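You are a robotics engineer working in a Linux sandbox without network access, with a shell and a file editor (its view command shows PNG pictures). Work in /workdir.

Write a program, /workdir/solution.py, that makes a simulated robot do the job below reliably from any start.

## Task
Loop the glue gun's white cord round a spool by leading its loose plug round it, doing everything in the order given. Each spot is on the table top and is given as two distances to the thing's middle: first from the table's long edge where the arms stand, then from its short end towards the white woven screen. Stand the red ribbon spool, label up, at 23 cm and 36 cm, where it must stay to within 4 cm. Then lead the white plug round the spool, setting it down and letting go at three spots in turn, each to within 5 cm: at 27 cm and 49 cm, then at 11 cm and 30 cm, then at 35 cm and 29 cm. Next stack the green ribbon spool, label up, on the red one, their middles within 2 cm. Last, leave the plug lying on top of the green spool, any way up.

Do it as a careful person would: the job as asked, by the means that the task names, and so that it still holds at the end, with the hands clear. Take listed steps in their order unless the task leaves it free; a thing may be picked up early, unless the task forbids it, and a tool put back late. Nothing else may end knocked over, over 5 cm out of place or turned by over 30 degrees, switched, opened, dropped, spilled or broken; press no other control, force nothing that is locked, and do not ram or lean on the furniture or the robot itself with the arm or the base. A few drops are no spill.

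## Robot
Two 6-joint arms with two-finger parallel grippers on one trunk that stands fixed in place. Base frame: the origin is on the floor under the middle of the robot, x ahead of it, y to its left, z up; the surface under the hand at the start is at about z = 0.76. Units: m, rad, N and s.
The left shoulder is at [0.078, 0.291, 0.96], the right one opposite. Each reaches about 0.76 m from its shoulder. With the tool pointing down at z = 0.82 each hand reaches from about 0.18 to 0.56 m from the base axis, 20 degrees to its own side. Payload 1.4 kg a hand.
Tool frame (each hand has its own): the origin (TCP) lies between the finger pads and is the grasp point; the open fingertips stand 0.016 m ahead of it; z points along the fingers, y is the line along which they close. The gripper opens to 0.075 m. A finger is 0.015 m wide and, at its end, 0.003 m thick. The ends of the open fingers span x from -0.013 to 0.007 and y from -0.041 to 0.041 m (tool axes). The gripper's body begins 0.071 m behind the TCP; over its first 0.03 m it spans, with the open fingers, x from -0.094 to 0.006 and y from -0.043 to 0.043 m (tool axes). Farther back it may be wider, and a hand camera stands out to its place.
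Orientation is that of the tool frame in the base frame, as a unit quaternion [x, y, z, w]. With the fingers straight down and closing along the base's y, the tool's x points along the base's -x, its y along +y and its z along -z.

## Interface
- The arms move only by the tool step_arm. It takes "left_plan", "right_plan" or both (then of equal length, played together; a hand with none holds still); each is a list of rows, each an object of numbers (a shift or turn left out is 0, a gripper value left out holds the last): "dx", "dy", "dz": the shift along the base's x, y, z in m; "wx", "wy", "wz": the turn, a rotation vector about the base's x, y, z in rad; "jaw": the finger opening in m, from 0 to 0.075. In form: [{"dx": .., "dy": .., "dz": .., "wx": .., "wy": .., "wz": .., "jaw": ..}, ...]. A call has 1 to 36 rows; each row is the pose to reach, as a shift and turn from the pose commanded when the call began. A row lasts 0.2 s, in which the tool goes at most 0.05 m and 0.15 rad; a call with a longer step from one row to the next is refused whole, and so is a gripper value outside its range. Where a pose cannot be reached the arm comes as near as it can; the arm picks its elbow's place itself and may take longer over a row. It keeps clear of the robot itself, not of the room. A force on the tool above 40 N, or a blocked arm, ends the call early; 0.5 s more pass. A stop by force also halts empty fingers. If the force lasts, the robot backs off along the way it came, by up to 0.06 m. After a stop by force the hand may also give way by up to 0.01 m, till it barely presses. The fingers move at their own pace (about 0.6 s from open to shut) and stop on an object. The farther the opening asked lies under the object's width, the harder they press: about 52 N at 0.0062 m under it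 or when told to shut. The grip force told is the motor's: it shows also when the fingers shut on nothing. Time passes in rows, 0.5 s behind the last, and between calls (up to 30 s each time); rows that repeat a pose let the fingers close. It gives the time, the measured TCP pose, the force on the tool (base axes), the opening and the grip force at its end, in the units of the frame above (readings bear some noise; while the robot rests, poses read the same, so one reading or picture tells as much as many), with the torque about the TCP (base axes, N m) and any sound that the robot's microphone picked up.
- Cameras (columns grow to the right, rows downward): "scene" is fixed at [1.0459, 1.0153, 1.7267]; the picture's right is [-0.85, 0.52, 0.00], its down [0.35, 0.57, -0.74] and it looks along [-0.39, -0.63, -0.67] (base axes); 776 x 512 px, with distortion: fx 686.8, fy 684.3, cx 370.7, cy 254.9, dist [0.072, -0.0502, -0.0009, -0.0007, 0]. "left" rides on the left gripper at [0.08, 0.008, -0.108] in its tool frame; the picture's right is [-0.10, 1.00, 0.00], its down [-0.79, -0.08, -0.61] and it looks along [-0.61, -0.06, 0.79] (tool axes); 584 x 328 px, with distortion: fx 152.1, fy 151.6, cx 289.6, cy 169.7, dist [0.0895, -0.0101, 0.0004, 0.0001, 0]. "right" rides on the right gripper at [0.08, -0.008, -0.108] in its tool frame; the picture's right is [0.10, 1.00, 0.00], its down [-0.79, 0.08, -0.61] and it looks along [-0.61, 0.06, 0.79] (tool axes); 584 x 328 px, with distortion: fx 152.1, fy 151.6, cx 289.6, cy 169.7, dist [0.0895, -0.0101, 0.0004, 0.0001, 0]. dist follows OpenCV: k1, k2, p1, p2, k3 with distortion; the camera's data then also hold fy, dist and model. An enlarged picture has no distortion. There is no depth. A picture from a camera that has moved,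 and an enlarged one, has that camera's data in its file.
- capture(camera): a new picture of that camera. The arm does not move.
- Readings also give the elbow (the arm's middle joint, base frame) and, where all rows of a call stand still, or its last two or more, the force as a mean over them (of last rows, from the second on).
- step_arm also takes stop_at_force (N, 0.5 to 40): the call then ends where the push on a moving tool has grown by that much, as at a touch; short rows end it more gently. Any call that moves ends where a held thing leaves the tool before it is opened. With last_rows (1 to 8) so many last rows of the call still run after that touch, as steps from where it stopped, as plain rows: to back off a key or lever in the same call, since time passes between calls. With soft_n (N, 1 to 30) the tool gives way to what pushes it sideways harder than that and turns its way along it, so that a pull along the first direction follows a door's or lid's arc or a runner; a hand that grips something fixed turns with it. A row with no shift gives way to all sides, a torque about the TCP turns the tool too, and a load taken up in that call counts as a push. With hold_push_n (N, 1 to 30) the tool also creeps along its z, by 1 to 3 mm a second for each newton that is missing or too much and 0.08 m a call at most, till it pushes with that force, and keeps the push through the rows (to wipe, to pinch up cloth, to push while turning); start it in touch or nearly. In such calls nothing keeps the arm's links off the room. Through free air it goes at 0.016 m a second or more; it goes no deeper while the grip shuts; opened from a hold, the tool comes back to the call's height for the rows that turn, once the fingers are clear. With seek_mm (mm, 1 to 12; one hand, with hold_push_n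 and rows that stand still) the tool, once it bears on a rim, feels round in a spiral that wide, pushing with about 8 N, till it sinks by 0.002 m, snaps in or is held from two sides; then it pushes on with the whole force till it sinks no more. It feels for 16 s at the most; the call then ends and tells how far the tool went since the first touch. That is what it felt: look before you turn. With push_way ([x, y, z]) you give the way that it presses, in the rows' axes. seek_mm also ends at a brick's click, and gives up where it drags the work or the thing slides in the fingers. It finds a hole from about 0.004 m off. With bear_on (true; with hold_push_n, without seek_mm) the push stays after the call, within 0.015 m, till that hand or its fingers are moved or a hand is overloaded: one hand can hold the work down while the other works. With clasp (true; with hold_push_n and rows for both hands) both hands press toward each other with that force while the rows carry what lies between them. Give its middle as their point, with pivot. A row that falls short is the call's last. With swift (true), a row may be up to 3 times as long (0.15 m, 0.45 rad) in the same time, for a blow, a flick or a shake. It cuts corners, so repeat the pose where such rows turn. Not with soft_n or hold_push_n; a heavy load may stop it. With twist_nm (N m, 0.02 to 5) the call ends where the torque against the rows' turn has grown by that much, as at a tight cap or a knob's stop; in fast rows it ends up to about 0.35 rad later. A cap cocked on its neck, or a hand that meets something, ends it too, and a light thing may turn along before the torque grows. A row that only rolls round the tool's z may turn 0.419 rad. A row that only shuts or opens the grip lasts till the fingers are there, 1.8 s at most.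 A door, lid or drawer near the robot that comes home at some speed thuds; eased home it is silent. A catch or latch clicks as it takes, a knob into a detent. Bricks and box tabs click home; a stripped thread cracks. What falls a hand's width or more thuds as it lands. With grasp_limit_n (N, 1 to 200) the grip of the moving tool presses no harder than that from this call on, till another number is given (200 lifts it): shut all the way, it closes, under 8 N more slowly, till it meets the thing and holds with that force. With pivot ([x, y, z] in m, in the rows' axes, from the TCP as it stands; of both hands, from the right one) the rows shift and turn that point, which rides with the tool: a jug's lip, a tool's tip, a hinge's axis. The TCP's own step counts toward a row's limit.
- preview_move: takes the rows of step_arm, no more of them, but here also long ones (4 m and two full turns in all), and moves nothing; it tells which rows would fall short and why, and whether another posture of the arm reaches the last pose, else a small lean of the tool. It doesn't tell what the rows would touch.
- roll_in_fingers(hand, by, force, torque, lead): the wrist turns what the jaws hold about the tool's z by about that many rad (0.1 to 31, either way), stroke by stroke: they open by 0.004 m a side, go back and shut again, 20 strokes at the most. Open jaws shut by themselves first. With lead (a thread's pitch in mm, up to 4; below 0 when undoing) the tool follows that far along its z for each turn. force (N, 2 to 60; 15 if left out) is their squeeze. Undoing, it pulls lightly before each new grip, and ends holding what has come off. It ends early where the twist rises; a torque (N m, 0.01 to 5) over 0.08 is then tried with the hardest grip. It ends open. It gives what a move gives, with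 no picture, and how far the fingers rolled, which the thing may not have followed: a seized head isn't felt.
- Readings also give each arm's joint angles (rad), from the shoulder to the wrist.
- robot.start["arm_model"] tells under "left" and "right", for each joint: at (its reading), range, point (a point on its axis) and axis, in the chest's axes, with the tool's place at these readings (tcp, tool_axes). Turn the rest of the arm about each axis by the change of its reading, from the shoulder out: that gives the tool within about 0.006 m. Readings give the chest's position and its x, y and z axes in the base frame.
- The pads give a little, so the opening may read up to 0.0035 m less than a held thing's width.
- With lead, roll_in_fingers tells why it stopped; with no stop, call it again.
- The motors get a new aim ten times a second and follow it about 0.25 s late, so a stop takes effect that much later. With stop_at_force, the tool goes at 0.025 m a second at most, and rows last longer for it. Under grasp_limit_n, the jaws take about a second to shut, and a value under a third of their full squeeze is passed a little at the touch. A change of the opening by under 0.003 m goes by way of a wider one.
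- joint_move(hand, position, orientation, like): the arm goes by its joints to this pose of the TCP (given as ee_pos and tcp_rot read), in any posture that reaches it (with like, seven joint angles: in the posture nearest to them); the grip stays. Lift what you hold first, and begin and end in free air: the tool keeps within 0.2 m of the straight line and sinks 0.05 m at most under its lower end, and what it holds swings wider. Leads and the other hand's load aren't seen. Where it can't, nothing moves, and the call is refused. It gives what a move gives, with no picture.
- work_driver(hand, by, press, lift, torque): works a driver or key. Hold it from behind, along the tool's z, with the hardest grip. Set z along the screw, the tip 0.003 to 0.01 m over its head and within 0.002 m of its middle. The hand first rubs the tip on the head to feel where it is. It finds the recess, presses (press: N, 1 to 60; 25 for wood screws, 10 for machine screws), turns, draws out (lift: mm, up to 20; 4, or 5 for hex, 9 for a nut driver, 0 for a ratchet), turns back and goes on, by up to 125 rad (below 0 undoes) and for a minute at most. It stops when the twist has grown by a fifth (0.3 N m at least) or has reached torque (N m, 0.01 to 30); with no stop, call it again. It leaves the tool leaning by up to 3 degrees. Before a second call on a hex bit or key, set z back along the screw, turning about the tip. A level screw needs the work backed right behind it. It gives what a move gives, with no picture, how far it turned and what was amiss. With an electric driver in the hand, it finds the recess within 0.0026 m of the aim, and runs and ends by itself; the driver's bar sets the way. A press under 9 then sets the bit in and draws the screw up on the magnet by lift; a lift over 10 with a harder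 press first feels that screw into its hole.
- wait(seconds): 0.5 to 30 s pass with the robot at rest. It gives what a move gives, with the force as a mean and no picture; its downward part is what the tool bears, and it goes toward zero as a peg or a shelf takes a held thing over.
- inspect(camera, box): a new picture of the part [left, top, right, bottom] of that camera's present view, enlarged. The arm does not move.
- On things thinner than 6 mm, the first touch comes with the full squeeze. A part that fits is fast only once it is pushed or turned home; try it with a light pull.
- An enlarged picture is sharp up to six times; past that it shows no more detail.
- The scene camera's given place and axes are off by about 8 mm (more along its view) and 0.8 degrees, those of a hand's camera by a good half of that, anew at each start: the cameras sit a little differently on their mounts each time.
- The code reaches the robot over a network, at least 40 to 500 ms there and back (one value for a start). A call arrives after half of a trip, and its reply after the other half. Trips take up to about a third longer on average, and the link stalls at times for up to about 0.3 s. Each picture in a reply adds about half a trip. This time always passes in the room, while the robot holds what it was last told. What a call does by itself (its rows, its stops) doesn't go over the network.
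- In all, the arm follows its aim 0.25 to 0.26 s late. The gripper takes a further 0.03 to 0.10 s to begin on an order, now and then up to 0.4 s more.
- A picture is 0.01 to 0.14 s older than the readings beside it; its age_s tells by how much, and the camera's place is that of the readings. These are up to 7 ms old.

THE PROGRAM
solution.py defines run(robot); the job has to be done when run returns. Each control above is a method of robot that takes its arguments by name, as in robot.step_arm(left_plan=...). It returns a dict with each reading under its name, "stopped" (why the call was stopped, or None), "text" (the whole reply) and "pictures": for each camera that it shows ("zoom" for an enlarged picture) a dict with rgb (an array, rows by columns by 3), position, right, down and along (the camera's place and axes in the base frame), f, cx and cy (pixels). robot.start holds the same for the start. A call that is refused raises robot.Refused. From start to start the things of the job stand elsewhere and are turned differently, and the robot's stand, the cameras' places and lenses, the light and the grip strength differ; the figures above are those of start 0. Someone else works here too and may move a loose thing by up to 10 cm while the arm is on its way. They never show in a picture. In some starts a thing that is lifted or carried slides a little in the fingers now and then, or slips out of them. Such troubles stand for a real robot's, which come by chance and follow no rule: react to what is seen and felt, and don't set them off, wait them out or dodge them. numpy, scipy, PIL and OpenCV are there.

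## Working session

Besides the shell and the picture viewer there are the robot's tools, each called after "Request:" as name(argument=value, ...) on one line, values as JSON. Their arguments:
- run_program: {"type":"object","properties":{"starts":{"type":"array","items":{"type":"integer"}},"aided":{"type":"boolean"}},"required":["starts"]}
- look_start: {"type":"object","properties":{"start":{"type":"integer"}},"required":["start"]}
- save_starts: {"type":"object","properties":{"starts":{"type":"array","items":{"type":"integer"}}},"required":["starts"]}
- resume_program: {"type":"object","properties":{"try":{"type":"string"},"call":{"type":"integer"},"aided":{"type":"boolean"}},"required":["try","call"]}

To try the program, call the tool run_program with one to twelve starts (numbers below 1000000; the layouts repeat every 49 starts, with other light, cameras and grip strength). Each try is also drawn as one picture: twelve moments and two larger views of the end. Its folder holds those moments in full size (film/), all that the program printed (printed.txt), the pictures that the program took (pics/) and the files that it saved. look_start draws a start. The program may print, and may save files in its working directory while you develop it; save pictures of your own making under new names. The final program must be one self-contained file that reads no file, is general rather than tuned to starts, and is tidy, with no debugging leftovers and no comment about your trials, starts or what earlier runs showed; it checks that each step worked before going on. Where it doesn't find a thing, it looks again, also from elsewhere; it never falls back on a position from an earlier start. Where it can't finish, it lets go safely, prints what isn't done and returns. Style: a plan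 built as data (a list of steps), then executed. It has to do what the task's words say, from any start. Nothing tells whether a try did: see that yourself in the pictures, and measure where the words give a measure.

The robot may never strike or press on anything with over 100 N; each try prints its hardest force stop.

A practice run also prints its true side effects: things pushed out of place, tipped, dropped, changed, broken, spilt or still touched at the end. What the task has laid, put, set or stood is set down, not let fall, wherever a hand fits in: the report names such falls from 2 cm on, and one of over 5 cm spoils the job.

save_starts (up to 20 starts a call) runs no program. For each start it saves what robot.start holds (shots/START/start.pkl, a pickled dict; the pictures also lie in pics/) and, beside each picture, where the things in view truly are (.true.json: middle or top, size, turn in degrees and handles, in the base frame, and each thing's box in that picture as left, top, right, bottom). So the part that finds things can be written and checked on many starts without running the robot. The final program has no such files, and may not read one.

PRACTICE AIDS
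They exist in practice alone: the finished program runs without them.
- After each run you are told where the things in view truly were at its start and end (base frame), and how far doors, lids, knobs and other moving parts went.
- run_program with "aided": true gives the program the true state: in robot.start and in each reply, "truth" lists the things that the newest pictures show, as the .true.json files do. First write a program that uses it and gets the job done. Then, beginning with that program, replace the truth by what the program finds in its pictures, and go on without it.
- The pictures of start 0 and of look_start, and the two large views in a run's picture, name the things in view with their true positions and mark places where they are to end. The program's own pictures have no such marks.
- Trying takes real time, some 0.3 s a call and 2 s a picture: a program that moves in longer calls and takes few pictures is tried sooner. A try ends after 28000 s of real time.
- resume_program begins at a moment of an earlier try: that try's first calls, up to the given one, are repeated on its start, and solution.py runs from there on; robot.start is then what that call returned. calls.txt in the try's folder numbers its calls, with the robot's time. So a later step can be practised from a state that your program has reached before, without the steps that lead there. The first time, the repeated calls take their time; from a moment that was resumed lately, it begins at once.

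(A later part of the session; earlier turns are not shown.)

```bash
cd /workdir; cat src/e_job.py
```

```text
# ---------------------------------------------------------------- the job

SPOOL_GRIP, SPOOL_FORCE = 0.011, 20  # how far under its top a spool is gripped, and how hard
PLUG_GRIP, PLUG_FORCE, PLUG_WIDTHS = np.array([-0.003, 0.0, 0.0]), 30, (0.018, 0.06)
STACK_Z = TABLE_Z + 2 * SPOOL_HEIGHT
Carry = namedtuple("Carry", "cost hand grasp rots")


class Unfinished(Exception):
    """A step could not be done."""


def clearance(pos, rot, obstacles):
    """Least distance from the open hand to the table and to upright cylinders, less a margin that grows behind the fingers."""
    outline = hand_outline(OPEN)
    points, behind = pos[..., None, :] + outline @ np.swapaxes(rot, -1, -2), np.maximum(-outline[:, 2], 0)
    least = points[..., 2] - TABLE_Z - 0.1 * behind
    for top, radius in obstacles:
        margin = 0.006 + np.minimum(0.3 * behind, 0.02)
        least = np.minimum(least, outside(gap(points, top) - radius, points[..., 2] - top[2]) - margin)
    return least.min(-1)


def strain(hand, pos, rot, obstacles):
    """How awkward these poses are for a hand: 0 if easy, 10 or more if it can't take them."""
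    spare = hand.reach.spare(pos, rot)
    cost = np.where(spare > 0.004, 20 * np.maximum(0.03 - spare, 0), 10.0)
    cost += 100 * np.maximum(0.002 - clearance(pos, rot, obstacles), 0)
    return cost + 100 * np.maximum(0.015 - hand.reach.room(pos, rot), 0)


def back_off(rot):
    """The way out from a grip: back along the fingers and a little upwards."""
    return 0.02 * UP - 0.035 * rot[..., 2]


class Workplace:
    """The two hands, the table's measures and what is known of the things on it."""

    def __init__(self, robot):
        self.link = Link(robot)
        self.hands = [Hand(self.link, name) for name in ("left", "right")]
        self.corner = self.table_axes = None
        self.spools, self.plug, self.failed_grasps = {}, None, []

    def mistrust(self, hand, rot):
        """A cost for orientations like those in which this hand has lately failed to grip."""
        return sum(0.7 * ((rot * old).sum((-1, -2)) > 2.8) for user, old in self.failed_grasps if user is hand)

    def spot(self, from_edge, from_end, height=0.0):
        return self.corner + np.array([from_edge, from_end]) @ self.table_axes + height * UP

    def obstacles(self, but=None):
        found = [(top, SPOOL_RADIUS) for colour, top in self.spools.items() if colour != but]
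        if self.plug and but != "plug":
            found.append((self.plug.centre + 0.015 * UP, 0.025))
        return found

    def nearer_hand(self, point):
        return min(self.hands, key=lambda hand: gap(hand.reach.base, point))

    def park(self, hand):
        place = at_height(hand.reach.base * [1, 1.5, 1] + [0.16, 0, 0], 1.0)
        if np.linalg.norm(hand.aim[0] - place) > 0.05:
            hand.travel(place, hand.reach.facing(place, 0.2), OPEN)

    def take_turn(self, hand):
        for other in self.hands:
            if other is not hand:
                self.park(other)

    def clear_hands(self):
        """Set down and let go of whatever is still held, and take both hands out of the way."""
        for hand in self.hands:
            if PLUG_WIDTHS[0] < hand.opening() < OPEN - 0.003:
                hand.touch_down(TABLE_Z + 0.026, 0.012)
                hand.set_jaw(OPEN)
            self.park(hand)

    def overlook(self, hand, point, side=0.0, unlike=None):
        """Bring a hand to where its camera looks steeply down on a point so far to its side, at an angle to an earlier view."""
        pitch, roll, ahead = grid(np.arange(-0.2, 1.1, 0.1), np.arange(-1.2, 1.21, 0.3), (0.02, 0.035))
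        rots = tool_rotation(heading(point - hand.reach.base), pitch, 0.0, roll)
        pos = point - np.einsum("nij,jn->ni", rots, np.broadcast_arrays(ahead, side, 0.096))
        pos[:, 2] = np.maximum(pos[:, 2], max([TABLE_Z] + [top[2] for top, _ in self.obstacles()]) + 0.05)
        sights = unit(pos + rots @ hand.mount[0] - point)
        cost = strain(hand, pos, rots, []) - 5 * sights[:, 2] + 0.4 * abs(roll) + 2 * np.maximum(-pitch, 0)
        if unlike:
            cost += 10 * np.maximum(0.58 - np.linalg.norm(sights - unit(unlike.position - point), axis=1), 0)
        best = cost.argmin()
        self.take_turn(hand)
        hand.travel(pos[best], rots[best], OPEN)

    def check_cameras(self):
        """Let each hand camera see its own fingertips a few times, against different parts of the table."""
        for hand in self.hands[::-1]:
            self.take_turn(hand)
            place = np.array([0.34, hand.reach.base[1] / 2, 0.93])
            for roll in (0.0, 0.4, -0.4, 0.8, -0.8, 0.2, -0.2):
                if len(hand.shifts) < 3:
                    hand.travel(place, hand.reach.facing(place, 0.0, roll), OPEN)
                    hand.look(hand.pose()[0], 0.05)
            note("shifts", hand.name, np.array(hand.shifts) * 1000)

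    def measure_edge(self, hand, inward, places):
        """Find an edge from above, looking along it, then measure it with the fingers close over it."""
        along = np.cross(UP, inward) * (1 if inward[1] else -1)
        rot = tool_rotation(heading(along), 0.0, 0.0, 0.0)
        for place in places:
            hand.travel(place, rot, OPEN)
            rough = table_edge(hand.look(), inward, place + 0.1 * along, 0.25)
            if rough is None:
                continue
            over = place - rough[1] * ((place - rough[0]) @ rough[1] - 0.04)
            hand.travel(at_height(over, TABLE_Z + 0.06), rot)
            edge = table_edge(hand.look(), inward, over + 0.03 * along, 0.14)
            if edge is not None:
                return over - edge[1] * ((over - edge[0]) @ edge[1]), edge[1]
        raise Unfinished("the table's edges were not found")

    def measure_table(self):
        hand = self.hands[0]
        self.take_turn(hand)
        places = np.array([[0.4, 0.4, 0.95], [0.34, 0.52, 0.98], [0.45, 0.3, 0.98]])
        on_end, from_end = self.measure_edge(hand, -np.eye(3)[1], places)
        places = on_end * [0, 1, 0] + np.array([[0.28, -0.33, 0.95], [0.34, -0.25, 1.0], [0.24, -0.4, 1.0]])
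        on_edge, inward = self.measure_edge(hand, np.eye(3)[0], places)
        inward = unit(inward + np.cross(UP, from_end))
        self.table_axes = np.array([inward, np.cross(inward, UP)])
        self.corner = at_height(on_edge + self.table_axes[1] * ((on_end - on_edge) @ self.table_axes[1]), TABLE_Z)
        note("corner", self.corner, np.degrees(heading(inward)))


class SpoolWork(Workplace):
    """Finding and moving the spools."""

    def search_views(self):
        """Pictures of the whole work place: the fixed camera's first, then the hands' from several places."""
        yield View(self.link.robot.capture(camera="scene")["pictures"]["scene"])
        for spot in ((0.2, 0.6), (0.22, 0.3), (0.34, 0.5), (0.3, 0.15), (0.12, 0.45), (0.3, 0.75)):
            place = self.spot(*spot, 0.19)
            hand = self.nearer_hand(place)
            self.take_turn(hand)
            hand.travel(place, hand.reach.facing(place, 0.15), OPEN)
            yield hand.look()

    def search_spool(self, colour):
        """Look for a spool from one place after another, and make sure of it from close by."""
        for view in self.search_views():
            rough = spot_spool(view, colour, self.spot(0.27, 0.45, SPOOL_HEIGHT), (0.3, 0.45))
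            if rough is not None:
                hand = self.nearer_hand(rough)
                self.overlook(hand, rough)
                self.spools[colour] = rough
                if self.see_spool(hand, colour, wide=True) is not None:
                    return
        raise Unfinished(f"the {colour} spool was not found")

    def see_spool(self, hand, colour, wide=False):
        """Measure a spool with the hand camera where it stands now: the middle of its top, or None if it is lost."""
        last = self.spools.pop(colour)
        for attempt in range(wide, 2):
            guess = spot_spool(hand.look(), colour, last, 0.16) if attempt else last
            for _ in range(2):
                top = None if guess is None else measure_spool(hand.look(guess, 0.06), colour, guess)
                note_spool(self, hand, colour, top)
                if top is not None and gap(top, guess) < 0.025:
                    self.spools[colour] = top
                    return top
                guess = top
        return None

    def study_spool(self, hand, colour):
        """Take a hand over a spool and measure it; search for it if it is not there."""
        for _ in range(3):
            if colour not in self.spools:
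                self.search_spool(colour)
            self.overlook(hand, self.spools[colour])
            if self.see_spool(hand, colour) is not None:
                return self.spools[colour]
        raise Unfinished(f"the {colour} spool could not be measured")

    def match_hands(self, colour):
        """Let both hands measure one spool, and take it that the truth lies between their measures."""
        for _ in range(3):
            tops = np.array([self.study_spool(hand, colour) for hand in self.hands[::-1]])
            if gap(*tops) < 0.05:
                self.spools[colour] = tops.mean(0)
                for hand, top in zip(self.hands[::-1], tops):
                    hand.correct((top - tops.mean(0)) * FLAT)
                note("bias", *[hand.bias for hand in self.hands])
                return
        raise Unfinished("the two hands' measures do not agree")

    def plan_spool(self, colour, goal):
        """The hand and its orientations for taking the spool and for standing its top at goal, or None."""
        best = (5.0, None)
        lean, toward = np.meshgrid(np.arange(0, 0.9, 0.04), np.arange(-1.2, 1.21, 0.15), indexing="ij")
        for hand in self.hands:
            ends = []
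            for top in (self.spools[colour], goal):
                rot = tool_rotation(heading(top - hand.reach.base) + toward, lean, 0.0, 0.0)
                pos = top - SPOOL_GRIP * UP + np.zeros_like(rot[..., 0])
                others = [other for other in self.obstacles(colour) if gap(other[0], top) > 0.03]
                cost = 0.4 * abs(toward) + np.maximum(*(strain(hand, pos + z * UP, rot, others) for z in (0.0, 0.05)))
                cost += 10 * (hand.reach.spare(pos + 0.04 * UP, rot) < 0.012) + self.mistrust(hand, rot)
                ends.append((cost.min(1), rot[np.arange(len(rot)), cost.argmin(1)]))
            total = ends[0][0] + ends[1][0] + lean[:, 0] + gap(self.spools[colour], hand.reach.base)
            if total.min() < best[0]:
                best = (total.min(), (hand, ends[0][1][total.argmin()], ends[1][1][total.argmin()]))
        return best[1]

    def hover_over(self, hand, colour, rot):
        """Measure a spool from just above with the hand so turned; True if it is about where it was thought."""
        thought = self.spools[colour]
        self.take_turn(hand)
        hand.travel(thought + 0.05 * UP, rot, OPEN)
        top = self.see_spool(hand, colour)
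        return top is not None and gap(top, thought) < 0.04

    def take_spool(self, hand, colour, rot):
        """Try to grip a spool, and keep in mind how that went; True if the hand holds it."""
        held = self.hover_over(hand, colour, rot) and self.grip_spool(hand, colour, rot)
        self.failed_grasps = [] if held else self.failed_grasps + [(hand, rot)]
        return held

    def grip_spool(self, hand, colour, rot):
        """Centre the open fingers over the spool, lower them round it and shut them; True if they hold it."""
        planned = top = self.spools[colour]
        if hand.reach.spare(top + np.outer([-SPOOL_GRIP, 0.03], UP), np.array([rot, rot])).min() < 0.01:
            return False
        for _ in range(5):
            hover = top + 0.028 * UP
            if np.linalg.norm(hover - hand.pose()[0]) > 0.012:
                hand.follow([(hover, rot)], 0.015)
            hand.settle(hover, rot, (0.004, 0.0008, 0.005))
            top = self.see_spool(hand, colour)
            if top is None or gap(top, planned) > 0.03:
                return False
            off = (top - hand.pose()[0]) * FLAT @ rot
            if abs(off[1]) < 0.0013 and abs(off[0]) < 0.005:
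                break
        if abs(off[1]) > 0.0025 or abs(off[0]) > 0.008:
            return False
        grip = top - SPOOL_GRIP * UP
        hand.shift((grip - hand.pose()[0]) * UP, 0.008)
        for _ in range(3):
            short = (grip - hand.pose()[0])[2]
            if short > -0.003 or hand.aim[0][2] < grip[2] - 0.018:
                break
            hand.shift(short * UP)
        note("  at", hand.pose()[0] - grip, off)
        if hand.pose()[0][2] < grip[2] + 0.008:
            if hand.set_jaw(0.0, SPOOL_FORCE) and hand.opening() > 2 * SPOOL_RADIUS - 0.006:
                note("  opening", hand.opening())
                return True
            note("  opening BAD", hand.opening())
            hand.set_jaw(OPEN)
        hand.follow([(top + 0.05 * UP, rot)], 0.015)
        return False

    def carry_spool(self, hand, colour, goal, put, base=None):
        """Carry the gripped spool no higher than need be and stand it with its top at goal.

        A spool that it is to stand on is looked at on the way; if that has moved, this one is stood beside it.
        """
        start, (pos, rot) = self.spools[colour], hand.pose()
        held = rot.T @ (start - pos)
        passed = [top[2] for top, radius in self.obstacles(colour) if gap_to_way(top, start, goal) < radius + 0.055]
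        lift = max(start[2], goal[2], *np.add(passed, SPOOL_HEIGHT)) + (0.036 if passed else 0.02) - start[2] + pos[2]
        hand.follow([(at_height(pos, lift), hand.aim[1])], 0.015)
        if base and gap(start, goal) > 0.12:
            beside = goal + 0.1 * put[:, 1] * np.sign((start - goal) @ put[:, 1]) - 0.04 * put[:, 0]
            if hand.follow([(at_height(beside, lift), put)], 0.02):
                top = self.see_spool(hand, base)
                if top is None or gap(top, goal) > 0.03:
                    goal = start
        end = goal - put @ held
        if hand.opening() > SPOOL_RADIUS:
            hand.follow([(at_height(end, lift), put)], 0.02)
        if hand.opening() > SPOOL_RADIUS:
            hand.settle(at_height(end, lift), put, (0.003, 0.003, 0.01))
            hand.touch_down(end[2], 0.009)
        hand.set_jaw(OPEN)
        pos, rot = hand.pose()
        self.spools[colour] = at_height(pos + rot @ held, goal[2])
        hand.follow([(hand.aim[0] + 0.075 * UP, hand.aim[1])], 0.012)
        return self.see_spool(hand, colour)

    def stand_spool(self, colour, spot, tolerance):
        """Move a spool until it is seen to stand at a spot; from one hand to the other if neither reaches both ends."""
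        goal = self.spot(*spot, SPOOL_HEIGHT)
        for _ in range(8):
            if colour not in self.spools:
                self.search_spool(colour)
            if gap(self.spools[colour], goal) < tolerance and abs(self.spools[colour] - goal)[2] < SPOOL_HEIGHT / 2:
< truncated lines 297-408 >
...ch to grip the plug as it lies, and the level direction in which the fingers close."""
        _, centre, rot = self.plug
        side = unit(np.cross(UP, rot[:, 1]) if abs(rot[2, 1]) < 0.7 else rot[:, 0] * FLAT)
        middle = centre + side * (plug_extent(rot, side) - plug_extent(rot, -side)) / 2
        return middle + UP * np.clip(self.plug_level() + 0.028 - centre[2], 0.0, 0.012), side

    def plug_way(self, places):
        """The grip's places for carrying the plug: up from where it lies, then a little above each of these."""
        grip = self.plug_grip()[0]
        first = at_height(grip, max(places[0][2], self.plug_level()))
        return np.array([first, *places]) + (grip[2] - self.plug.centre[2] + plug_extent(self.plug.rot, -UP) + 0.018) * UP

    def plan_carry(self, hand, places, turns):
        """The best grasp and orientations for carrying the plug over these places, turning it as told."""
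        (grip, side), way, obstacles = self.plug_grip(), self.plug_way(places), self.obstacles("plug")
        flip, lean = grid([0, np.pi], np.arange(-1.2, 1.21, 0.1))
        square = tool_rotation(heading(side) + np.pi / 2 + flip, 0, 0, 0)
        square = Rotation.from_rotvec(np.outer(lean, side)).as_matrix() @ square
        twist, tip = grid(np.r_[-1.1, -0.8, np.arange(-0.5, 0.51, 0.1), 0.8, 1.1], np.arange(-0.8, 0.81, 0.1))
        skews = Rotation.from_rotvec(np.outer(twist, UP) + np.outer(tip, np.cross(side, UP)))
        grasps = skews.as_matrix()[None] @ square[:, None]
        pos = grip - grasps @ PLUG_GRIP + max(TABLE_Z - self.plug_level(), 0.0) * UP
        take = np.maximum(*(strain(hand, pos + part * back_off(grasps), grasps, obstacles) for part in (0.0, 0.8)))
        # Round a plug that lies half rolled over, the fingers tip with it, so that they pass above its pins.
        rolled = np.arctan2(-self.plug.rot[2, 0], self.plug.rot[2, 2])
        skew = np.hypot(twist, tip - np.sign(rolled) * np.interp(abs(rolled), (0.4, 0.6, 1.0, 1.12), (0.0, 0.25, 0.25, 0.0)))
        take += skew + 2 * np.clip(skew - 0.3, 0.0, 0.25) + self.mistrust(hand, grasps)

        extra = np.arange(-2.4, 2.41, 0.15)
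        angles = np.r_[0.0, turns] + np.outer(extra, np.linspace(0, 1, len(way) + 1)[1:])
        rots = turn_z(angles)[None] @ square[:, None, None]
        strains = strain(hand, way - rots @ PLUG_GRIP, rots, obstacles)
        put = strains[..., -1] + 0.1 * np.minimum(strains[..., :-1], 3).sum(-1) + 0.8 * extra ** 2
        rolls = hand.reach.wrist_angles(way - rots @ PLUG_GRIP, rots)[..., 3]
        put += np.where((abs(np.diff(rolls)) < 2.5).all(-1), 0.0, np.inf)
        jump = abs(hand.reach.wrist_angles(pos, grasps)[..., 3, None] - rolls[:, None, :, 0]) > 2.5
        total = np.where(jump, np.inf, take[:, :, None] + put[:, None] + 0.4 * abs(lean)[:, None, None])
        i, j, k = np.unravel_index(total.argmin(), total.shape)
        note("  plan", hand.name, total.min(), np.degrees([lean[i], twist[j], tip[j], extra[k]]).round())
        return Carry(total.min(), hand, grasps[i, j], rots[i, k])

    def choose_carry(self, places, turns):
        """The easiest carry by either hand, planned on that hand's own measure of the plug."""
        if self.plug_seen_by is None:
            self.search_plug()
        carries = [self.plan_carry(hand, places, turns) for hand in self.hands]
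        for carry in sorted(carries, key=lambda carry: carry.cost + 0.2 * (carry.hand is not self.plug_seen_by)):
            if carry.hand is not self.plug_seen_by:
                self.search_plug(carry.hand)
                carry = self.plan_carry(carry.hand, places, turns)
            if carry.cost < 10:
                return carry
        raise Unfinished("the plug is out of reach")

    def follow_plug(self, hand, within, doubt):
        """Renew the plug's place from where the hand stands now; True if it shows there, lying as before."""
        view = hand.look(self.plug.centre, within + 0.035)
        plug = track_plug(view, self.plug, within, self.plug_level())
        note_plug(self, "TRACK", view, plug)
        if plug.score < PLUG_FAINT / 2 or angle_between(plug.rot, self.plug.rot) > min(0.15 + 3 * plug.score, 0.6):
            return False
        self.plug = self.plug._replace(centre=view.nearest(plug.centre, self.plug.centre, np.array(doubt), 0.007))
        return True

    def grip_plug(self, hand, rot):
        """Bring the fingers round the plug's body, feel for the table beside it and shut them; True if they hold it."""
        def hover(distance):
            grip = self.plug_grip()[0] - rot @ PLUG_GRIP
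            return at_height(grip, max(grip[2], level - tips + 0.001)) + distance * back_off(rot)

        planned, level, self.plug_seen_by = self.plug.centre, self.plug_level(), None
        tips = (hand_outline(OPEN) @ rot.T)[:, 2].min()
        self.take_turn(hand)
        hand.travel(hover(1.5), rot, OPEN)
        seen = self.follow_plug(hand, 0.04, (0.011, 0.011, 0.013))
        self.second_look = not self.second_look and (not seen or gap(self.plug.centre, planned) > 0.035)
        if self.second_look:
            return False
        hand.follow([(hover(0.8), rot)], spare=0.003)
        hand.settle(hover(0.8), rot, (0.005, 0.004, 0.006), 3)
        if level < TABLE_Z + 0.015:
            level = np.clip((TABLE_Z + self.plug_level()) / 2, TABLE_Z - 0.01, TABLE_Z + 0.01)
            hand.shift(at_height(hover(0.0), level + 0.018 - tips) - hand.pose()[0])
            level = min(hand.touch_down(level + 0.005 - tips, 0.012, 0.014) + tips, TABLE_Z + 0.024)
        self.plug = self.plug._replace(centre=self.plug.centre + (level - 0.002 - self.plug_level()) * UP)
        self.follow_plug(hand, 0.025, (0.008, 0.008, 0.004))
        hand.shift(hover(0.0) - hand.pose()[0])
        hand.settle(hover(0.0), rot, (0.003, 0.004, 0.003), 3)
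        shut = hand.set_jaw(0.0, PLUG_FORCE)
        note("  opening", hand.opening(), hand.pose()[0] - hover(0.0), "level", level - TABLE_Z)
        if shut and PLUG_WIDTHS[0] < hand.opening() < PLUG_WIDTHS[1]:
            note_inhand(self, hand, "grip")
            return True
        self.failed_grasps.append((hand, rot))
        self.let_go(hand)
        return False

    def let_go(self, hand):
        """Open the fingers slowly, so that the plug settles between them, and draw them back."""
        if hand.opening() > PLUG_WIDTHS[0]:
            hand.send([{"jaw": opening} for opening in np.repeat(np.arange(hand.opening() + 0.004, OPEN, 0.004), 2).tolist() + [OPEN]])
        hand.set_jaw(OPEN)
        hand.follow([(hand.aim[0] + 1.7 * back_off(hand.aim[1]), hand.aim[1])])

    def pass_over(self, hand, pose):
        """Take the hand that holds the plug to a pose, rising on the way as far as it must to miss the spools."""
        (pos, rot), rises = hand.way([pose], 0.02), np.arange(0, 0.1, 0.005)
        free = clearance(pos + rises[:, None, None] * UP, rot, self.obstacles("plug")) > 0.002
        hand.follow(list(zip(pos + np.outer(ndimage.maximum_filter1d(rises[free.argmax(0)], 3), UP), rot)), 0.025)

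    def carry_plug(self, carry, places, relative=False):
        """Carry the plug over these places and set it down at the last; returns how many of them it got to.

        Relative places were measured together with the plug, and are corrected as its place is.
        """
        hand, planned, reached = carry.hand, self.plug.centre, -1
        if not self.grip_plug(hand, carry.grasp):
            return 0
        way = self.plug_way(places) + relative * (self.plug.centre - planned) * FLAT
        hand.shift((0.02 + 3 * hand.play()) * UP)
        for pose in zip(way - carry.rots @ PLUG_GRIP + np.outer(np.arange(len(way)) == 0, 3 * hand.play() * UP), carry.rots):
            self.pass_over(hand, pose)
            note_way(self, hand, reached + 1, pose)
            if hand.opening() < PLUG_WIDTHS[0]:
                self.plug = self.plug._replace(centre=at_height(hand.pose()[0], TABLE_Z + 0.025))
                break
            reached += 1
        else:
            self.failed_grasps = []
            hand.settle(*pose, (0.004, 0.004, 0.01), 2)
            note_inhand(self, hand, "over")
            hand.touch_down(pose[0][2] - 0.018, 0.01)
            self.plug = self.plug._replace(centre=at_height(hand.pose()[0], places[-1][2] + 0.025))
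        note_held(self, hand)
        self.let_go(hand)
        return max(reached, 0)

    def lead_plug(self, spot, route):
        """Lead the plug along a route (spots, heights and turns in degrees) until it is seen lying at the spot."""
        goal = self.spot(*spot)
        places, turns = [self.spot(*row[:3]) for row in route], np.radians([row[3] for row in route])
        for attempt in range(12):
            carry = self.choose_carry(places, turns)
            done = self.carry_plug(carry, places)
            self.search_plug(carry.hand)
            miss = (goal - self.plug.centre) * FLAT
            note("  miss", miss)
            if done < len(places):
                places, turns = places[done:], turns[done:] - np.r_[0, turns][done]
            elif gap(miss, 0.0) < min(0.022 + 0.003 * attempt, 0.04) and self.plug_level() < TABLE_Z + 0.02:
                if self.easy_heading is None:
                    self.easy_heading = heading(self.plug.rot[:, 1]) - 0.35
                return gap(miss, 0.0)
            else:
                lift = (0.06 if gap_to_way(self.spools["red"], self.plug.centre, goal) < 0.07 else 0.0) * UP
                places, turns = [goal + 0.03 * unit(miss) + lift, goal + 0.012 * unit(miss)], np.zeros(2)
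        raise Unfinished("the plug would not stay at its spot")

    def plug_on_top(self, within):
        top = self.spools["green"]
        return gap(self.plug.centre, top) < within and self.plug.centre[2] > top[2] - 0.012

    def plug_stays(self, hand, within):
        """True if the plug is seen well on the green spool or, where it can't be made out, hides much of its label."""
        found = self.locate_plug(hand, self.plug.centre, 0.04)
        top = self.see_spool(hand, "green")
        if top is None:
            top = self.study_spool(hand, "green")
        note("  on top?", self.plug.centre - top, self.plug_level(), found, label_hidden(hand.look(top, 0.06), "green", top))
        return self.plug_on_top(within) if found else label_hidden(hand.look(top, 0.06), "green", top) > 0.25

    def lay_plug(self, spot, aside, rest):
        """Lay the plug on the stack, after drawing slack into the cord, until it is seen to stay there."""
        retreat, drift = [(*rest, 0.1, 0), (*rest, 0.0, 0)], 0.0
        for attempt in range(8):
            if self.plug_seen_by is None:
                self.search_plug()
            top = self.spools["green"]
            if gap(self.plug.centre, top) < 0.085 and (self.plug.rot[2, 1] < -0.87 or not self.plug_on_top(0.04)):
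                # It hangs over the rim or has slid off: lay it afresh, aiming a little the other way.
                drift = unit((self.plug.centre - top) * FLAT)
                self.lead_plug(rest, retreat)
            pull = unit((self.plug_start - top) * FLAT)
            turn = np.clip(wrap(self.easy_heading - heading(self.plug.rot[:, 1])), -0.8, 0.8) if attempt == 0 else 0.0
            # Let go, the plug yields to the cord's pull and, if it stands upright on its pins, tips towards its sleeve.
            tipping = (self.plug.rot[2, 2] > 0.7) * np.interp(self.plug.rot[2, 1], (-0.45, -0.1), (-0.5, 1.0))
            sway = pull + drift + tipping * unit(turn_z(turn) @ self.plug.rot[:, 1] * FLAT)
            route = np.array([(self.plug.centre - top) * FLAT + 0.07 * UP, 0.1 * UP - 0.08 * pull, 0.01 * UP - 0.007 * sway, -0.007 * sway])
            carry = self.choose_carry(top + route, [0.0, turn, turn, turn])
            on_top = self.plug_on_top(0.06)
            if on_top or self.hover_over(carry.hand, "green", carry.rots[-1]):
                self.carry_plug(carry, self.spools["green"] + route, on_top)
            if self.study_spool(carry.hand, "green")[2] < STACK_Z - 0.02:
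                self.study_spool(carry.hand, "red")
            offset = self.stack_offset(carry.hand)
            if offset is None or gap(offset, 0.0) > 0.017 or gap(self.spools["red"], self.spot(*spot)) > 0.029:
                self.search_plug()
                if gap(self.plug.centre, [self.spot(*spot), *self.spools.values()]).min() < 0.085:
                    self.lead_plug(rest, retreat)
                self.stack_spools(spot, aside)
            elif self.plug_stays(carry.hand, min(0.026 + 0.002 * attempt, 0.032)):
                return
        raise Unfinished("the plug would not stay on the green spool")


# Spots: from the table's long edge and from its short end. Routes add the plug's height and its turn in degrees.
# The springy cord would push the light spool off its spot, so the routes round it lift the cord clear of it.
RED_SPOT, HANDOVER_SPOT, ASIDE_SPOT = (0.23, 0.36), (0.16, 0.4), (0.24, 0.08)
PLUG_SPOTS = [(0.27, 0.49), (0.11, 0.30), (0.35, 0.29)]
PLAN = [
    ("check how the hand cameras sit", Job.check_cameras, {}),
    ("measure the table", Job.measure_table, {}),
    ("find the spools and the plug", Job.find_things, {}),
    ("stand the green spool between the hands", Job.stand_spool, dict(colour="green", spot=HANDOVER_SPOT, tolerance=0.04)),
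    ("match the hands' measures", Job.match_hands, dict(colour="green")),
    ("stand the green spool out of the cord's way", Job.stand_spool, dict(colour="green", spot=ASIDE_SPOT, tolerance=0.04)),
    ("stand the red spool at its spot", Job.stand_spool, dict(colour="red", spot=RED_SPOT, tolerance=0.012)),
    ("lead the plug to the first spot", Job.lead_plug, dict(spot=PLUG_SPOTS[0], route=[
        (0.31, 0.5, 0.01, 0), (0.2, 0.51, 0.01, -5), (0.26, 0.495, 0.0, -15)])),
    ("lead the plug to the second spot", Job.lead_plug, dict(spot=PLUG_SPOTS[1], route=[
        (0.13, 0.45, 0.16, -10), (0.06, 0.28, 0.14, -25), (0.105, 0.295, 0.11, -25), (0.107, 0.3, 0.0, -25)])),
    ("lead the plug to the third spot", Job.lead_plug, dict(spot=PLUG_SPOTS[2], route=[
        (0.11, 0.28, 0.18, 0), (0.23, 0.21, 0.16, -5), (0.365, 0.27, 0.1, -10), (0.353, 0.287, 0.0, -10)])),
    ("stack the green spool on the red one", Job.stack_spools, dict(spot=RED_SPOT, aside=ASIDE_SPOT)),
    ("lay the plug on the green spool", Job.lay_plug, dict(spot=RED_SPOT, aside=ASIDE_SPOT, rest=PLUG_SPOTS[2])),
]


def run(robot):
    job = Job(robot)
    for done, (name, step, details) in enumerate(PLAN):
        try:
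            miss = step(job, **details)
        except (Unfinished, robot.Refused) as trouble:
            print(f"Stopped: {trouble}. Not done: {'; '.join(left for left, _, _ in PLAN[done:])}.")
            break
        print(f"Done: {name}." if miss is None else f"Done: {name}, seen {100 * miss:.1f} cm off.")
    job.clear_hands()
```

```bash
cd /workdir; sed -n 290,412p src/e_job.py
```

```text
    def stand_spool(self, colour, spot, tolerance):
        """Move a spool until it is seen to stand at a spot; from one hand to the other if neither reaches both ends."""
        goal = self.spot(*spot, SPOOL_HEIGHT)
        for _ in range(8):
            if colour not in self.spools:
                self.search_spool(colour)
            if gap(self.spools[colour], goal) < tolerance and abs(self.spools[colour] - goal)[2] < SPOOL_HEIGHT / 2:
                return gap(self.spools[colour], goal)
            relays = [self.spot(a, b, SPOOL_HEIGHT) for a in (0.2, 0.12) for b in (0.36, 0.26, 0.46)]
            free = [relay for relay in relays if all(gap(relay, top) > 0.09 for top, _ in self.obstacles())]
            plans = ((target, self.plan_spool(colour, target)) for target in [goal] + free)
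            target, plan = next((pair for pair in plans if pair[1]), (None, None))
            if plan is None:
                raise Unfinished(f"the {colour} spool is out of reach")
            hand, take, put = plan
            note("PLAN", colour, hand.name, np.degrees(np.arccos(np.clip(-take[2, 2], -1, 1))))
            if self.take_spool(hand, colour, take):
                self.carry_spool(hand, colour, target, put)
        raise Unfinished(f"the {colour} spool would not stand in its place")

    def stack_offset(self, hand):
        """From the green spool's middle to the red one's under it, seen aslant; None if they don't show so stacked."""
        for back in (0.06, 0.1):
            if "green" not in self.spools or self.spools["green"][2] < STACK_Z - 0.02:
                return None
            top = self.spools["green"]
            place = top + 0.05 * UP - back * unit((top - hand.reach.base) * FLAT)
            self.take_turn(hand)
            hand.travel(place, hand.reach.facing(place, 0.3), OPEN)
            if self.see_spool(hand, "green") is not None:
                foot = self.spools["green"] - (2 * SPOOL_HEIGHT - 0.003) * UP
                found = measure_foot(hand.look(foot + 0.02 * UP, 0.07), "red", foot)
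                note_foot(self, foot, found)
                if found is not None and gap(found, foot) < 0.04:
                    self.spools["red"] = self.spools["green"] + found - foot - SPOOL_HEIGHT * UP
                    return found - foot
        return None

    def stack_spools(self, spot, aside):
        """Stand the green spool on the red one at its spot, until they are seen to be so."""
        hand = self.hands[0]
        for attempt in range(7):
            offset = self.stack_offset(hand)
            if offset is not None and gap(self.spools["red"], self.spot(*spot)) < 0.026:
                if gap(offset, 0.0) < (0.011 if attempt < 3 else 0.016):
                    return gap(offset, 0.0)
                plan = self.plan_spool("green", self.spools["green"] + offset)
                if plan and self.take_spool(plan[0], "green", plan[1]):
                    self.carry_spool(plan[0], "green", self.spools["green"] + offset, plan[1])
                continue
            self.stand_spool("green", aside, 0.12)
            self.study_spool(hand, "red")
            self.stand_spool("red", spot, 0.015)
            plan = self.plan_spool("green", self.spools["red"] + SPOOL_HEIGHT * UP)
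            if plan is None:
                self.stand_spool("green", aside, 0.03)
            elif self.hover_over(plan[0], "red", plan[2]) and self.take_spool(plan[0], "green", plan[1]):
                base = "red" if attempt < 3 else None
                self.carry_spool(plan[0], "green", self.spools["red"] + SPOOL_HEIGHT * UP, plan[2], base)
        raise Unfinished("the green spool would not stand on the red one")


class Job(SpoolWork):
    """Finding and moving the plug, and the job as a whole."""

    def __init__(self, robot):
        super().__init__(robot)
        self.plug_seen_by = self.plug_start = self.easy_heading = None
        self.second_look = False

    def plug_level(self):
        return self.plug.centre[2] - plug_height(self.plug.rot, self.plug.centre[2] - 0.03)

    def locate_plug(self, hand, guess, within):
        """Measure the plug from two places with a hand's camera; True if both pictures show it near the guess."""
        levels = [TABLE_Z] + sorted(top[2] for top in self.spools.values() if gap(top, guess) < within + 0.02)[-1:]
        side, self.plug_seen_by = 0.07 * np.sign(hand.reach.base[1]), None
        self.overlook(hand, guess, -side)
        first = hand.look(guess, within + 0.035)
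        found = [(level, find_plug(first, guess, within, level)) for level in levels]
        note_plugs(self, "FIND", first, [plugs[0] for _, plugs in found])
        found = [(level, plugs) for level, plugs in found if plugs[0].score > PLUG_FAINT]
        if not found:
            return False
        middle = np.mean([plugs[0].centre for _, plugs in found], axis=0)
        for place, aside in ((middle, side), (guess + [0.0, 0.04, 0.0], -side)):
            self.overlook(hand, place, aside, first)
            second = hand.look(middle, 0.045 + 0.02 * len(found))
            agreed = [agreed_plug([first, second], [plugs, find_plug(second, plugs[0].centre, 0.03, level)], level, levels[-1])
                      for level, plugs in found]
            note_plugs(self, "PLUG", second, agreed)
            agreed = [plug for plug in agreed if plug and not any(
                gap(plug.centre, top) < SPOOL_RADIUS and plug.centre[2] < top[2] - 0.02 for top in self.spools.values())]
            if agreed:
                self.plug, self.plug_seen_by = max(agreed, key=lambda plug: plug.score), hand
            if agreed or max(plugs[0].score for _, plugs in found) < PLUG_CLEAR:
                break
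        return bool(agreed)

    def search_plug(self, hand=None):
        """Look for the plug where it was last, then over the table outwards from there."""
        last = self.plug.centre if self.plug else self.spot(0.4, 0.48, 0.025)
        if self.plug and self.locate_plug(hand or self.nearer_hand(last), last, 0.05):
            return
        spots = [self.spot(a, b, 0.025) for a, b in zip(*grid(np.arange(0.06, 0.55, 0.12), np.arange(0.06, 0.85, 0.12)))]
        tops = [top + 0.025 * UP for top in self.spools.values()]
        for spot in sorted([at_height(last, TABLE_Z + 0.025)] + spots + tops, key=lambda spot: gap(spot, last)):
            if self.locate_plug(self.nearer_hand(spot), spot, 0.08):
                return
        raise Unfinished("the plug was not found")

    def find_things(self):
        self.search_spool("green")
        self.search_spool("red")
        self.search_plug()
        self.plug_start, self.plug_seen_by = self.plug.centre, None

    def plug_grip(self):
        """The point at which to grip the plug as it lies, and the level direction in which the fingers close."""
        _, centre, rot = self.plug
        side = unit(np.cross(UP, rot[:, 1]) if abs(rot[2, 1]) < 0.7 else rot[:, 0] * FLAT)
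        middle = centre + side * (plug_extent(rot, side) - plug_extent(rot, -side)) / 2
        return middle + UP * np.clip(self.plug_level() + 0.028 - centre[2], 0.0, 0.012), side
```

```bash
cd /workdir; cat src/a_head.py; cat dev/room.py; cat dev/ed.py; cat build.sh; cat final.py
```

```text
"""Lead the glue gun's plug round the red spool, stack the green spool on that and lay the plug on top."""
import re
from collections import namedtuple

import cv2
import numpy as np
from scipy import ndimage
from scipy.spatial.transform import Rotation

UP = np.array([0.0, 0.0, 1.0])
FLAT = np.array([1.0, 1.0, 0.0])
TABLE_Z = 0.76
TRAVEL_Z = 0.895  # the hand's lowest point stays above this between places
PLINTH_X, PLINTH_Z = 0.152, 0.845  # the front and the top of the robot's own plinth

# Sizes of the things, in metres.
SPOOL_RADIUS, RIBBON_RADIUS, LABEL_RADIUS, SPOOL_HEIGHT = 0.035, 0.031, 0.028, 0.034
OTHER_COLOUR = {"red": "green", "green": "red"}

# The hand, in its tool frame.
OPEN = 0.075
FINGERTIP = np.array([0.007, 0.0, 0.016])


def unit(v):
    return v / np.linalg.norm(v, axis=-1, keepdims=True)


def gap(a, b):
    """Distance between places, seen from above."""
    return np.linalg.norm((np.asarray(a) - b)[..., :2], axis=-1)


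def gap_to_way(point, start, end):
    """Distance from a place to a straight way, seen from above."""
    return gap(np.linspace(start, end, 40), point).min()


def angle_between(a, b):
    return Rotation.from_matrix(a @ b.T).magnitude()


def grid(*values):
    """All combinations of the values, as one flat array for each."""
    return [part.ravel() for part in np.meshgrid(*values)]


def at_height(point, z):
    return np.array([point[0], point[1], z])


def wrap(angle):
    return (angle + np.pi) % (2 * np.pi) - np.pi


def heading(v):
    return np.arctan2(v[..., 1], v[..., 0])


def turn_z(angle):
    return Rotation.from_rotvec(np.outer(angle, UP)).as_matrix().reshape(np.shape(angle) + (3, 3))


import pickle,sys
src=''.join(open(f'/workdir/src/{f}.py').read() for f in ('a_head','b_view','c_plug','d_arm'))
note=lambda *a:None
exec(src); np.set_printoptions(precision=3,suppress=True,linewidth=150)
S=pickle.load(open('/workdir/shots/43/start.pkl','rb'))
R=Reach(S['arm_model']['right'],np.array(S['chest position']))
D=pickle.load(open('/workdir/runs/045_start810111/data.pkl','rb'))
for i in (52,54):
    pos,rot=D[i]['pose']
    for d in (np.zeros(3),-0.003*UP,0.25*1.7*back_off(rot),1.7*back_off(rot),0.04*UP):
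        b=R.balls(pos+d,rot); print(i,d,R.room(pos+d,rot),outside(b[:,0]-PLINTH_X,b[:,2]-PLINTH_Z)-BALLS)
print(R.balls(pos,rot))
def sub(f,a,b,n=1):
    f='/workdir/'+(f if '/' in f else {'a':'src/a_head.py','b':'src/b_view.py','c':'src/c_plug.py','d':'src/d_arm.py','e':'src/e_job.py'}[f])
    s=open(f).read(); assert s.count(a)==n,(f,a,s.count(a)); open(f,'w').write(s.replace(a,b))
def between(f,a,b,new):
    f='/workdir/'+(f if '/' in f else {'a':'src/a_head.py','b':'src/b_view.py','c':'src/c_plug.py','d':'src/d_arm.py','e':'src/e_job.py'}[f])
    s=open(f).read(); assert s.count(a)==1,(a,s.count(a)); i=s.index(a); k=s.index(b,i+1); open(f,'w').write(s[:i]+new+s[k:])
#!/bin/bash
# usage: build.sh dev/expN.py
cd /workdir
cat src/a_head.py src/b_view.py $(ls src/c_*.py 2>/dev/null) src/d_arm.py src/e_job.py dev/rec.py "$@" > solution.py
python3 -c "import ast;ast.parse(open('solution.py').read())"
"""Builds the tidy solution.py from src/."""
import re, ast
parts = []
for f in ("a_head", "b_view", "c_plug", "d_arm", "e_job"):
    text = open(f"/workdir/src/{f}.py").read()
    lines = [l for l in text.split("\n") if not re.match(r"\s*note\w*\(", l) and not l.rstrip().endswith("# DEV")]
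    parts.append("\n".join(lines).strip("\n"))
out = "\n\n\n".join(parts) + "\n"
ast.parse(out)
assert "note" not in out and "DEV" not in out
open("/workdir/solution.py", "w").write(out)
print(len(out.split("\n")), "lines; longest", max(map(len, out.split("\n"))))
```

```bash
cd /workdir; ls runs/045_start810111; grep -n "body" runs/045_start810111/log.txt | head -20; grep -l "robot's body" runs/04*/log.txt | while read f; do echo $f $(grep -c "robot's body" $f); done
```

```text
calls.txt
data.pkl
film
film.png
log.txt
pics
printed.txt
solution.py
100:   TEXT right hand as the arm can: row 1 (row 1: the arm would meet the robot's body; short by 0.01 m and 0.0 rad)
101:   TEXT right hand s the arm can: row 1 (row 1: the arm would meet the robot's body; short by 0.042 m and 0.0 rad)
103:   TEXT right hand s the arm can: row 1 (row 1: the arm would meet the robot's body; short by 0.041 m and 0.0 rad)
runs/041_start800066/log.txt 1
runs/042_start800017/log.txt 7
runs/042_start800066/log.txt 2
runs/042_start800164/log.txt 1
runs/043_start800015/log.txt 1
runs/044_start800017/log.txt 1
runs/044_start800033/log.txt 1
runs/044_start800041/log.txt 1
runs/044_start800068/log.txt 1
runs/045_start800115/log.txt 1
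runs/045_start810060/log.txt 1
runs/045_start810111/log.txt 3
```

```bash
cd /workdir; sed -n 80,125p runs/045_start810111/log.txt | cut -c1-260; for f in runs/04[1-5]*/log.txt; do grep -H "robot's body" $f | cut -c1-220; done; cat dev/rec.py
```

```text
   PLUG 0.66 [  2.9 -12.2   2.8] 54/-23/-29 el68 | [  2.7 -12.    2.1] 70.0 38 i 47 call 184
  miss [-0.0034 -0.0016 -0.    ]
s1 plug [  2.7 -12.    2.1] 70.0 38 [-0.8  1.7  1.7] [ 0.8 26.6  1.7] call 185 t 303.1
STEP lead the plug to the second spot call 185
  plan left 0.364 [  0.  -0. -11.  -0.]
  plan right 0.2757 [-29.  -0.  -6.  -0.]
   TRACK 0.62 [  2.7 -12.1   3.1] 56/-22/-25 el42 | [  2.7 -12.    2.1] 70.0 38 i 49 call 188
  down -0.0016 -0.0171 r 0.4883 [11.4  2.1  2.6  3.6  2.8  3.   0.2  0.3  0.5]
   TRACK 0.40 [  3.4 -11.6   2.5] 47/-29/-30 el24 | [  2.7 -12.    2.1] 70.0 38 i 50 call 200
  opening 0.0357 [-0.0006  0.0005  0.0001] level 0.0046
   INHAND grip [0.2 0.4 0.5] 70.0 37 0.0357 i 51
   WAY 0 r [  3.3 -12.6  20.8] off [0.  0.1 0.2] 1 0.0357
   WAY 1 r [-11.5  -8.4  20. ] off [0.  0.1 0.5] 1 0.0357
   WAY 2 r [-17.9   8.6  18.6] off [-0.2  0.3 -0.1] 0 0.0357
   WAY 3 r [-13.7   7.2  14.5] off [0.1 0.1 1. ] 1 0.0357
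   WAY 4 r [-13.5   7.    5. ] off [ 0.  -0.1 -0.5] 0 0.0357
   INHAND over [0.9 0.4 0.6] 44.0 33 0.0357 i 52
  down 0.0033 -0.0145 r 0.5296 [9.1 4.3 1.7 3.6 0.1 0.4]
   HELD [-13.4   7.2   3.1] 0.035
s2.h plug [-13.9   7.4   2.1] 44.0 32 [-0.8  1.7  1.7] [ 0.8 26.6  1.7] call 217 t 350.8
   TEXT right hand as the arm can: row 1 (row 1: the arm would meet the robot's body; short by 0.01 m and 0.0 rad)
   TEXT right hand s the arm can: row 1 (row 1: the arm would meet the robot's body; short by 0.042 m and 0.0 rad)
   FIND 0.09 [-9.8  8.4  2. ] -82/19/96 el21 | [-13.9   7.2   2.1] 44.0 28 i 54 call 222
   TEXT right hand s the arm can: row 1 (row 1: the arm would meet the robot's body; short by 0.041 m and 0.0 rad)
   TEXT left hand  as the arm can: row 7 (row 7: the arm would meet the other arm; short by 0.004 m and 0.017 rad)
   FIND -0.28 [-5.9 10.6  3. ] -49/-1/30 el52 | [-13.9   7.2   2.1] 44.0 28 i 55 call 225
   TEXT right hand r as the arm can: row 1 (row 1: the arm would meet the other arm; short by 0.037 m and 0.0 rad)
   TEXT left hand   as the arm can: row 2 (row 2: the arm would meet the other arm; short by 0.025 m and 0.14 rad)
   FIND 0.00 [-21.3   0.    3.2] -92/-29/-91 el48 | [-13.9   7.2   2.1] 44.0 28 i 56 call 228
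   TEXT right hand r as the arm can: row 1 (row 1: the arm would meet the other arm; short by 0.041 m and 0.0 rad)
   TEXT left hand  as the arm can: row 2 (row 2: the arm would meet the other arm; short by 0.035 m and 0.087 rad)
   FIND -0.05 [-6.7 13.3  2.1] -32/-26/-49 el56 | [-13.9   7.2   2.1] 44.0 28 i 57 call 231
   FIND -0.08 [-8.6 14.6  5.8] 150/52/53 el56 | [-13.9   7.2   2.1] 44.0 28 i 57 call 231
   TEXT right hand r as the arm can: row 1 (row 1: the arm would meet the other arm; short by 0.039 m and 0.0 rad)
   FIND -0.17 [-10.5  11.2   2.9] 125/47/-116 el46 | [-13.9   7.2   2.1] 44.0 28 i 58 call 234
   FIND -0.09 [-24.7 -14.7   2.7] -99/-19/-14 el45 | [-13.9   7.2   2.1] 44.0 28 i 59 call 239
   FIND -0.14 [0.8 3.  1.6] -109/-15/21 el68 | [-13.9   7.2   2.1] 44.0 28 i 60 call 242
   FIND 0.10 [2.2 5.5 7.4] 164/10/-3 el65 | [-13.9   7.2   2.1] 44.0 28 i 60 call 242
   FIND 0.01 [-6.2 12.5  3.8] -32/-6/-11 el52 | [-13.9   7.2   2.1] 44.0 28 i 61 call 245
   FIND -0.07 [-1.  -0.4  1.7] 59/-31/-27 el71 | [-13.9   7.2   2.1] 44.0 28 i 62 call 248
   FIND 0.04 [-3.7 -1.3  5.9] 5/-24/-74 el69 | [-13.9   7.2   2.1] 44.0 28 i 62 call 248
   FIND 0.04 [2.4 3.9 2.7] 168/-23/60 el63 | [-13.9   7.2   2.1] 44.0 28 i 63 call 251
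   FIND 0.05 [-0.4  1.   6.9] 69/-11/-32 el48 | [-13.9   7.2   2.1] 44.0 28 i 63 call 251
   FIND -0.05 [ 2.5 26.8  2. ] 106/-32/-7 el80 | [-13.9   7.2   2.1] 44.0 28 i 64 call 254
   FIND -0.15 [ 0.4 -1.5  3.1] -178/-22/48 el70 | [-13.9   7.2   2.1] 44.0 28 i 65 call 257
   FIND -0.19 [ 0.1 -0.   5.6] -165/-22/-48 el68 | [-13.9   7.2   2.1] 44.0 28 i 65 call 257
runs/041_start800066/log.txt:   TEXT right hand s the arm can: row 1 (row 1: the arm would meet the robot's body; short by 0.013 m and 0.0 rad)
runs/042_start800017/log.txt:   TEXT right hand s the arm can: row 2 (row 2: the arm would meet the robot's body; short by 0.007 m and 0.0 rad)
runs/042_start800017/log.txt:   TEXT right hand s the arm can: row 1 (row 1: the arm would meet the robot's body; short by 0.005 m and 0.0 rad)
runs/042_start800017/log.txt:   TEXT right hand s the arm can: row 1 (row 1: the arm would meet the robot's body; short by 0.004 m and 0.0 rad)
runs/042_start800017/log.txt:   TEXT right hand s the arm can: row 1 (row 1: the arm would meet the robot's body; short by 0.004 m and 0.0 rad)
runs/042_start800017/log.txt:   TEXT right hand s the arm can: row 1 (row 1: the arm would meet the robot's body; short by 0.004 m and 0.0 rad)
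runs/042_start800017/log.txt:   TEXT right hand s the arm can: row 1 (row 1: the arm would meet the robot's body; short by 0.003 m and 0.0 rad)
runs/042_start800017/log.txt:   TEXT right hand s the arm can: row 1 (row 1: the arm would meet the robot's body; short by 0.012 m and 0.0 rad)
runs/042_start800066/log.txt:   TEXT right hand s the arm can: row 2 (row 2: the arm would meet the robot's body; short by 0.005 m and 0.0 rad)
runs/042_start800066/log.txt:   TEXT right hand s the arm can: row 1 (row 1: the arm would meet the robot's body; short by 0.012 m and 0.0 rad)
runs/042_start800164/log.txt:   TEXT right hand as the arm can: row 1 (row 1: the arm would meet the robot's body; short by 0.01 m and 0.0 rad)
runs/043_start800015/log.txt:   TEXT right hand s the arm can: row 5 (row 5: the arm would meet the robot's body; short by 0.006 m and 0.0 rad)
runs/044_start800017/log.txt:   TEXT right hand s the arm can: row 1 (row 1: the arm would meet the robot's body; short by 0.012 m and 0.0 rad)
runs/044_start800033/log.txt:   TEXT left hand  s the arm can: row 2 (row 2: the arm would meet the robot's body; short by 0.011 m and 0.0 rad)
runs/044_start800041/log.txt:   TEXT left hand  s the arm can: row 2 (row 2: the arm would meet the robot's body; short by 0.011 m and 0.0 rad)
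runs/044_start800068/log.txt:   TEXT right hand as the arm can: row 4 (row 4: the arm would meet the robot's body; short by 0.01 m and 0.0 rad)
runs/045_start800115/log.txt:   TEXT right hand s the arm can: row 2 (row 2: the arm would meet the robot's body; short by 0.014 m and 0.0 rad)
runs/045_start810060/log.txt:   TEXT left hand  s the arm can: row 4 (row 4: the arm would meet the robot's body; short by 0.011 m and 0.0 rad)
runs/045_start810111/log.txt:   TEXT right hand as the arm can: row 1 (row 1: the arm would meet the robot's body; short by 0.01 m and 0.0 rad)
runs/045_start810111/log.txt:   TEXT right hand s the arm can: row 1 (row 1: the arm would meet the robot's body; short by 0.042 m and 0.0 rad)
runs/045_start810111/log.txt:   TEXT right hand s the arm can: row 1 (row 1: the arm would meet the robot's body; short by 0.041 m and 0.0 rad)

# ---- development recorder
import pickle as _pickle, traceback as _tb
_LOG=open('log.txt','w'); _DATA=[]; _TRUTH={}
np.set_printoptions(precision=4,suppress=True,linewidth=200)
def note(*a):
    print(*[round(x,4) if isinstance(x,float) else x for x in a],file=_LOG); _LOG.flush()
class _Rec:
    def __init__(s,r): s._r=r; s.start=r.start; s.Refused=r.Refused; s.last=r.start; s.tag=''; s.n=0
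    def __getattr__(s,name):
        f=getattr(s._r,name)
        def call(**kw):
            r=f(**kw); s.n+=1
            if 'time_s' in r: s.last=r
            if r.get('stopped'): note('   STOP',name,r['stopped'])
            extra=[l for l in r['text'].split('\n') if 'sound' in l or 'short' in l or 'heard' in l]
            if extra: note('   TEXT',extra[0][:10],extra[0][-95:])
            for t in r.get('truth') or []:
                if t['name']=='glue gun plug': _TRUTH['plug']=t
            for k,p in r.get('pictures',{}).items():
                cam=kw.get('camera',k); q=dict(p); q['rgb']=None
                q['jpg']=cv2.imencode('.png',p['rgb'])[1]
                _DATA.append(dict(n=s.n,cam=cam,zoom=k=='zoom',tag=_tb.extract_stack()[-4].name+'/'+_tb.extract_stack()[-3].name,pic=q,t=s.last['time_s'],
                    truth=[t for t in r.get('truth') or [] if t['name'] in('glue gun plug','ribbon spool','craft table far end')],
                    pose=None if cam=='scene' else (np.array(s.last[cam+'_ee_pos']),Rotation.from_quat(s.last[cam+'_tcp_rot']).as_matrix()),
                    opening=None if cam=='scene' else s.last[cam+'_opening']))
            return r
        return call
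```

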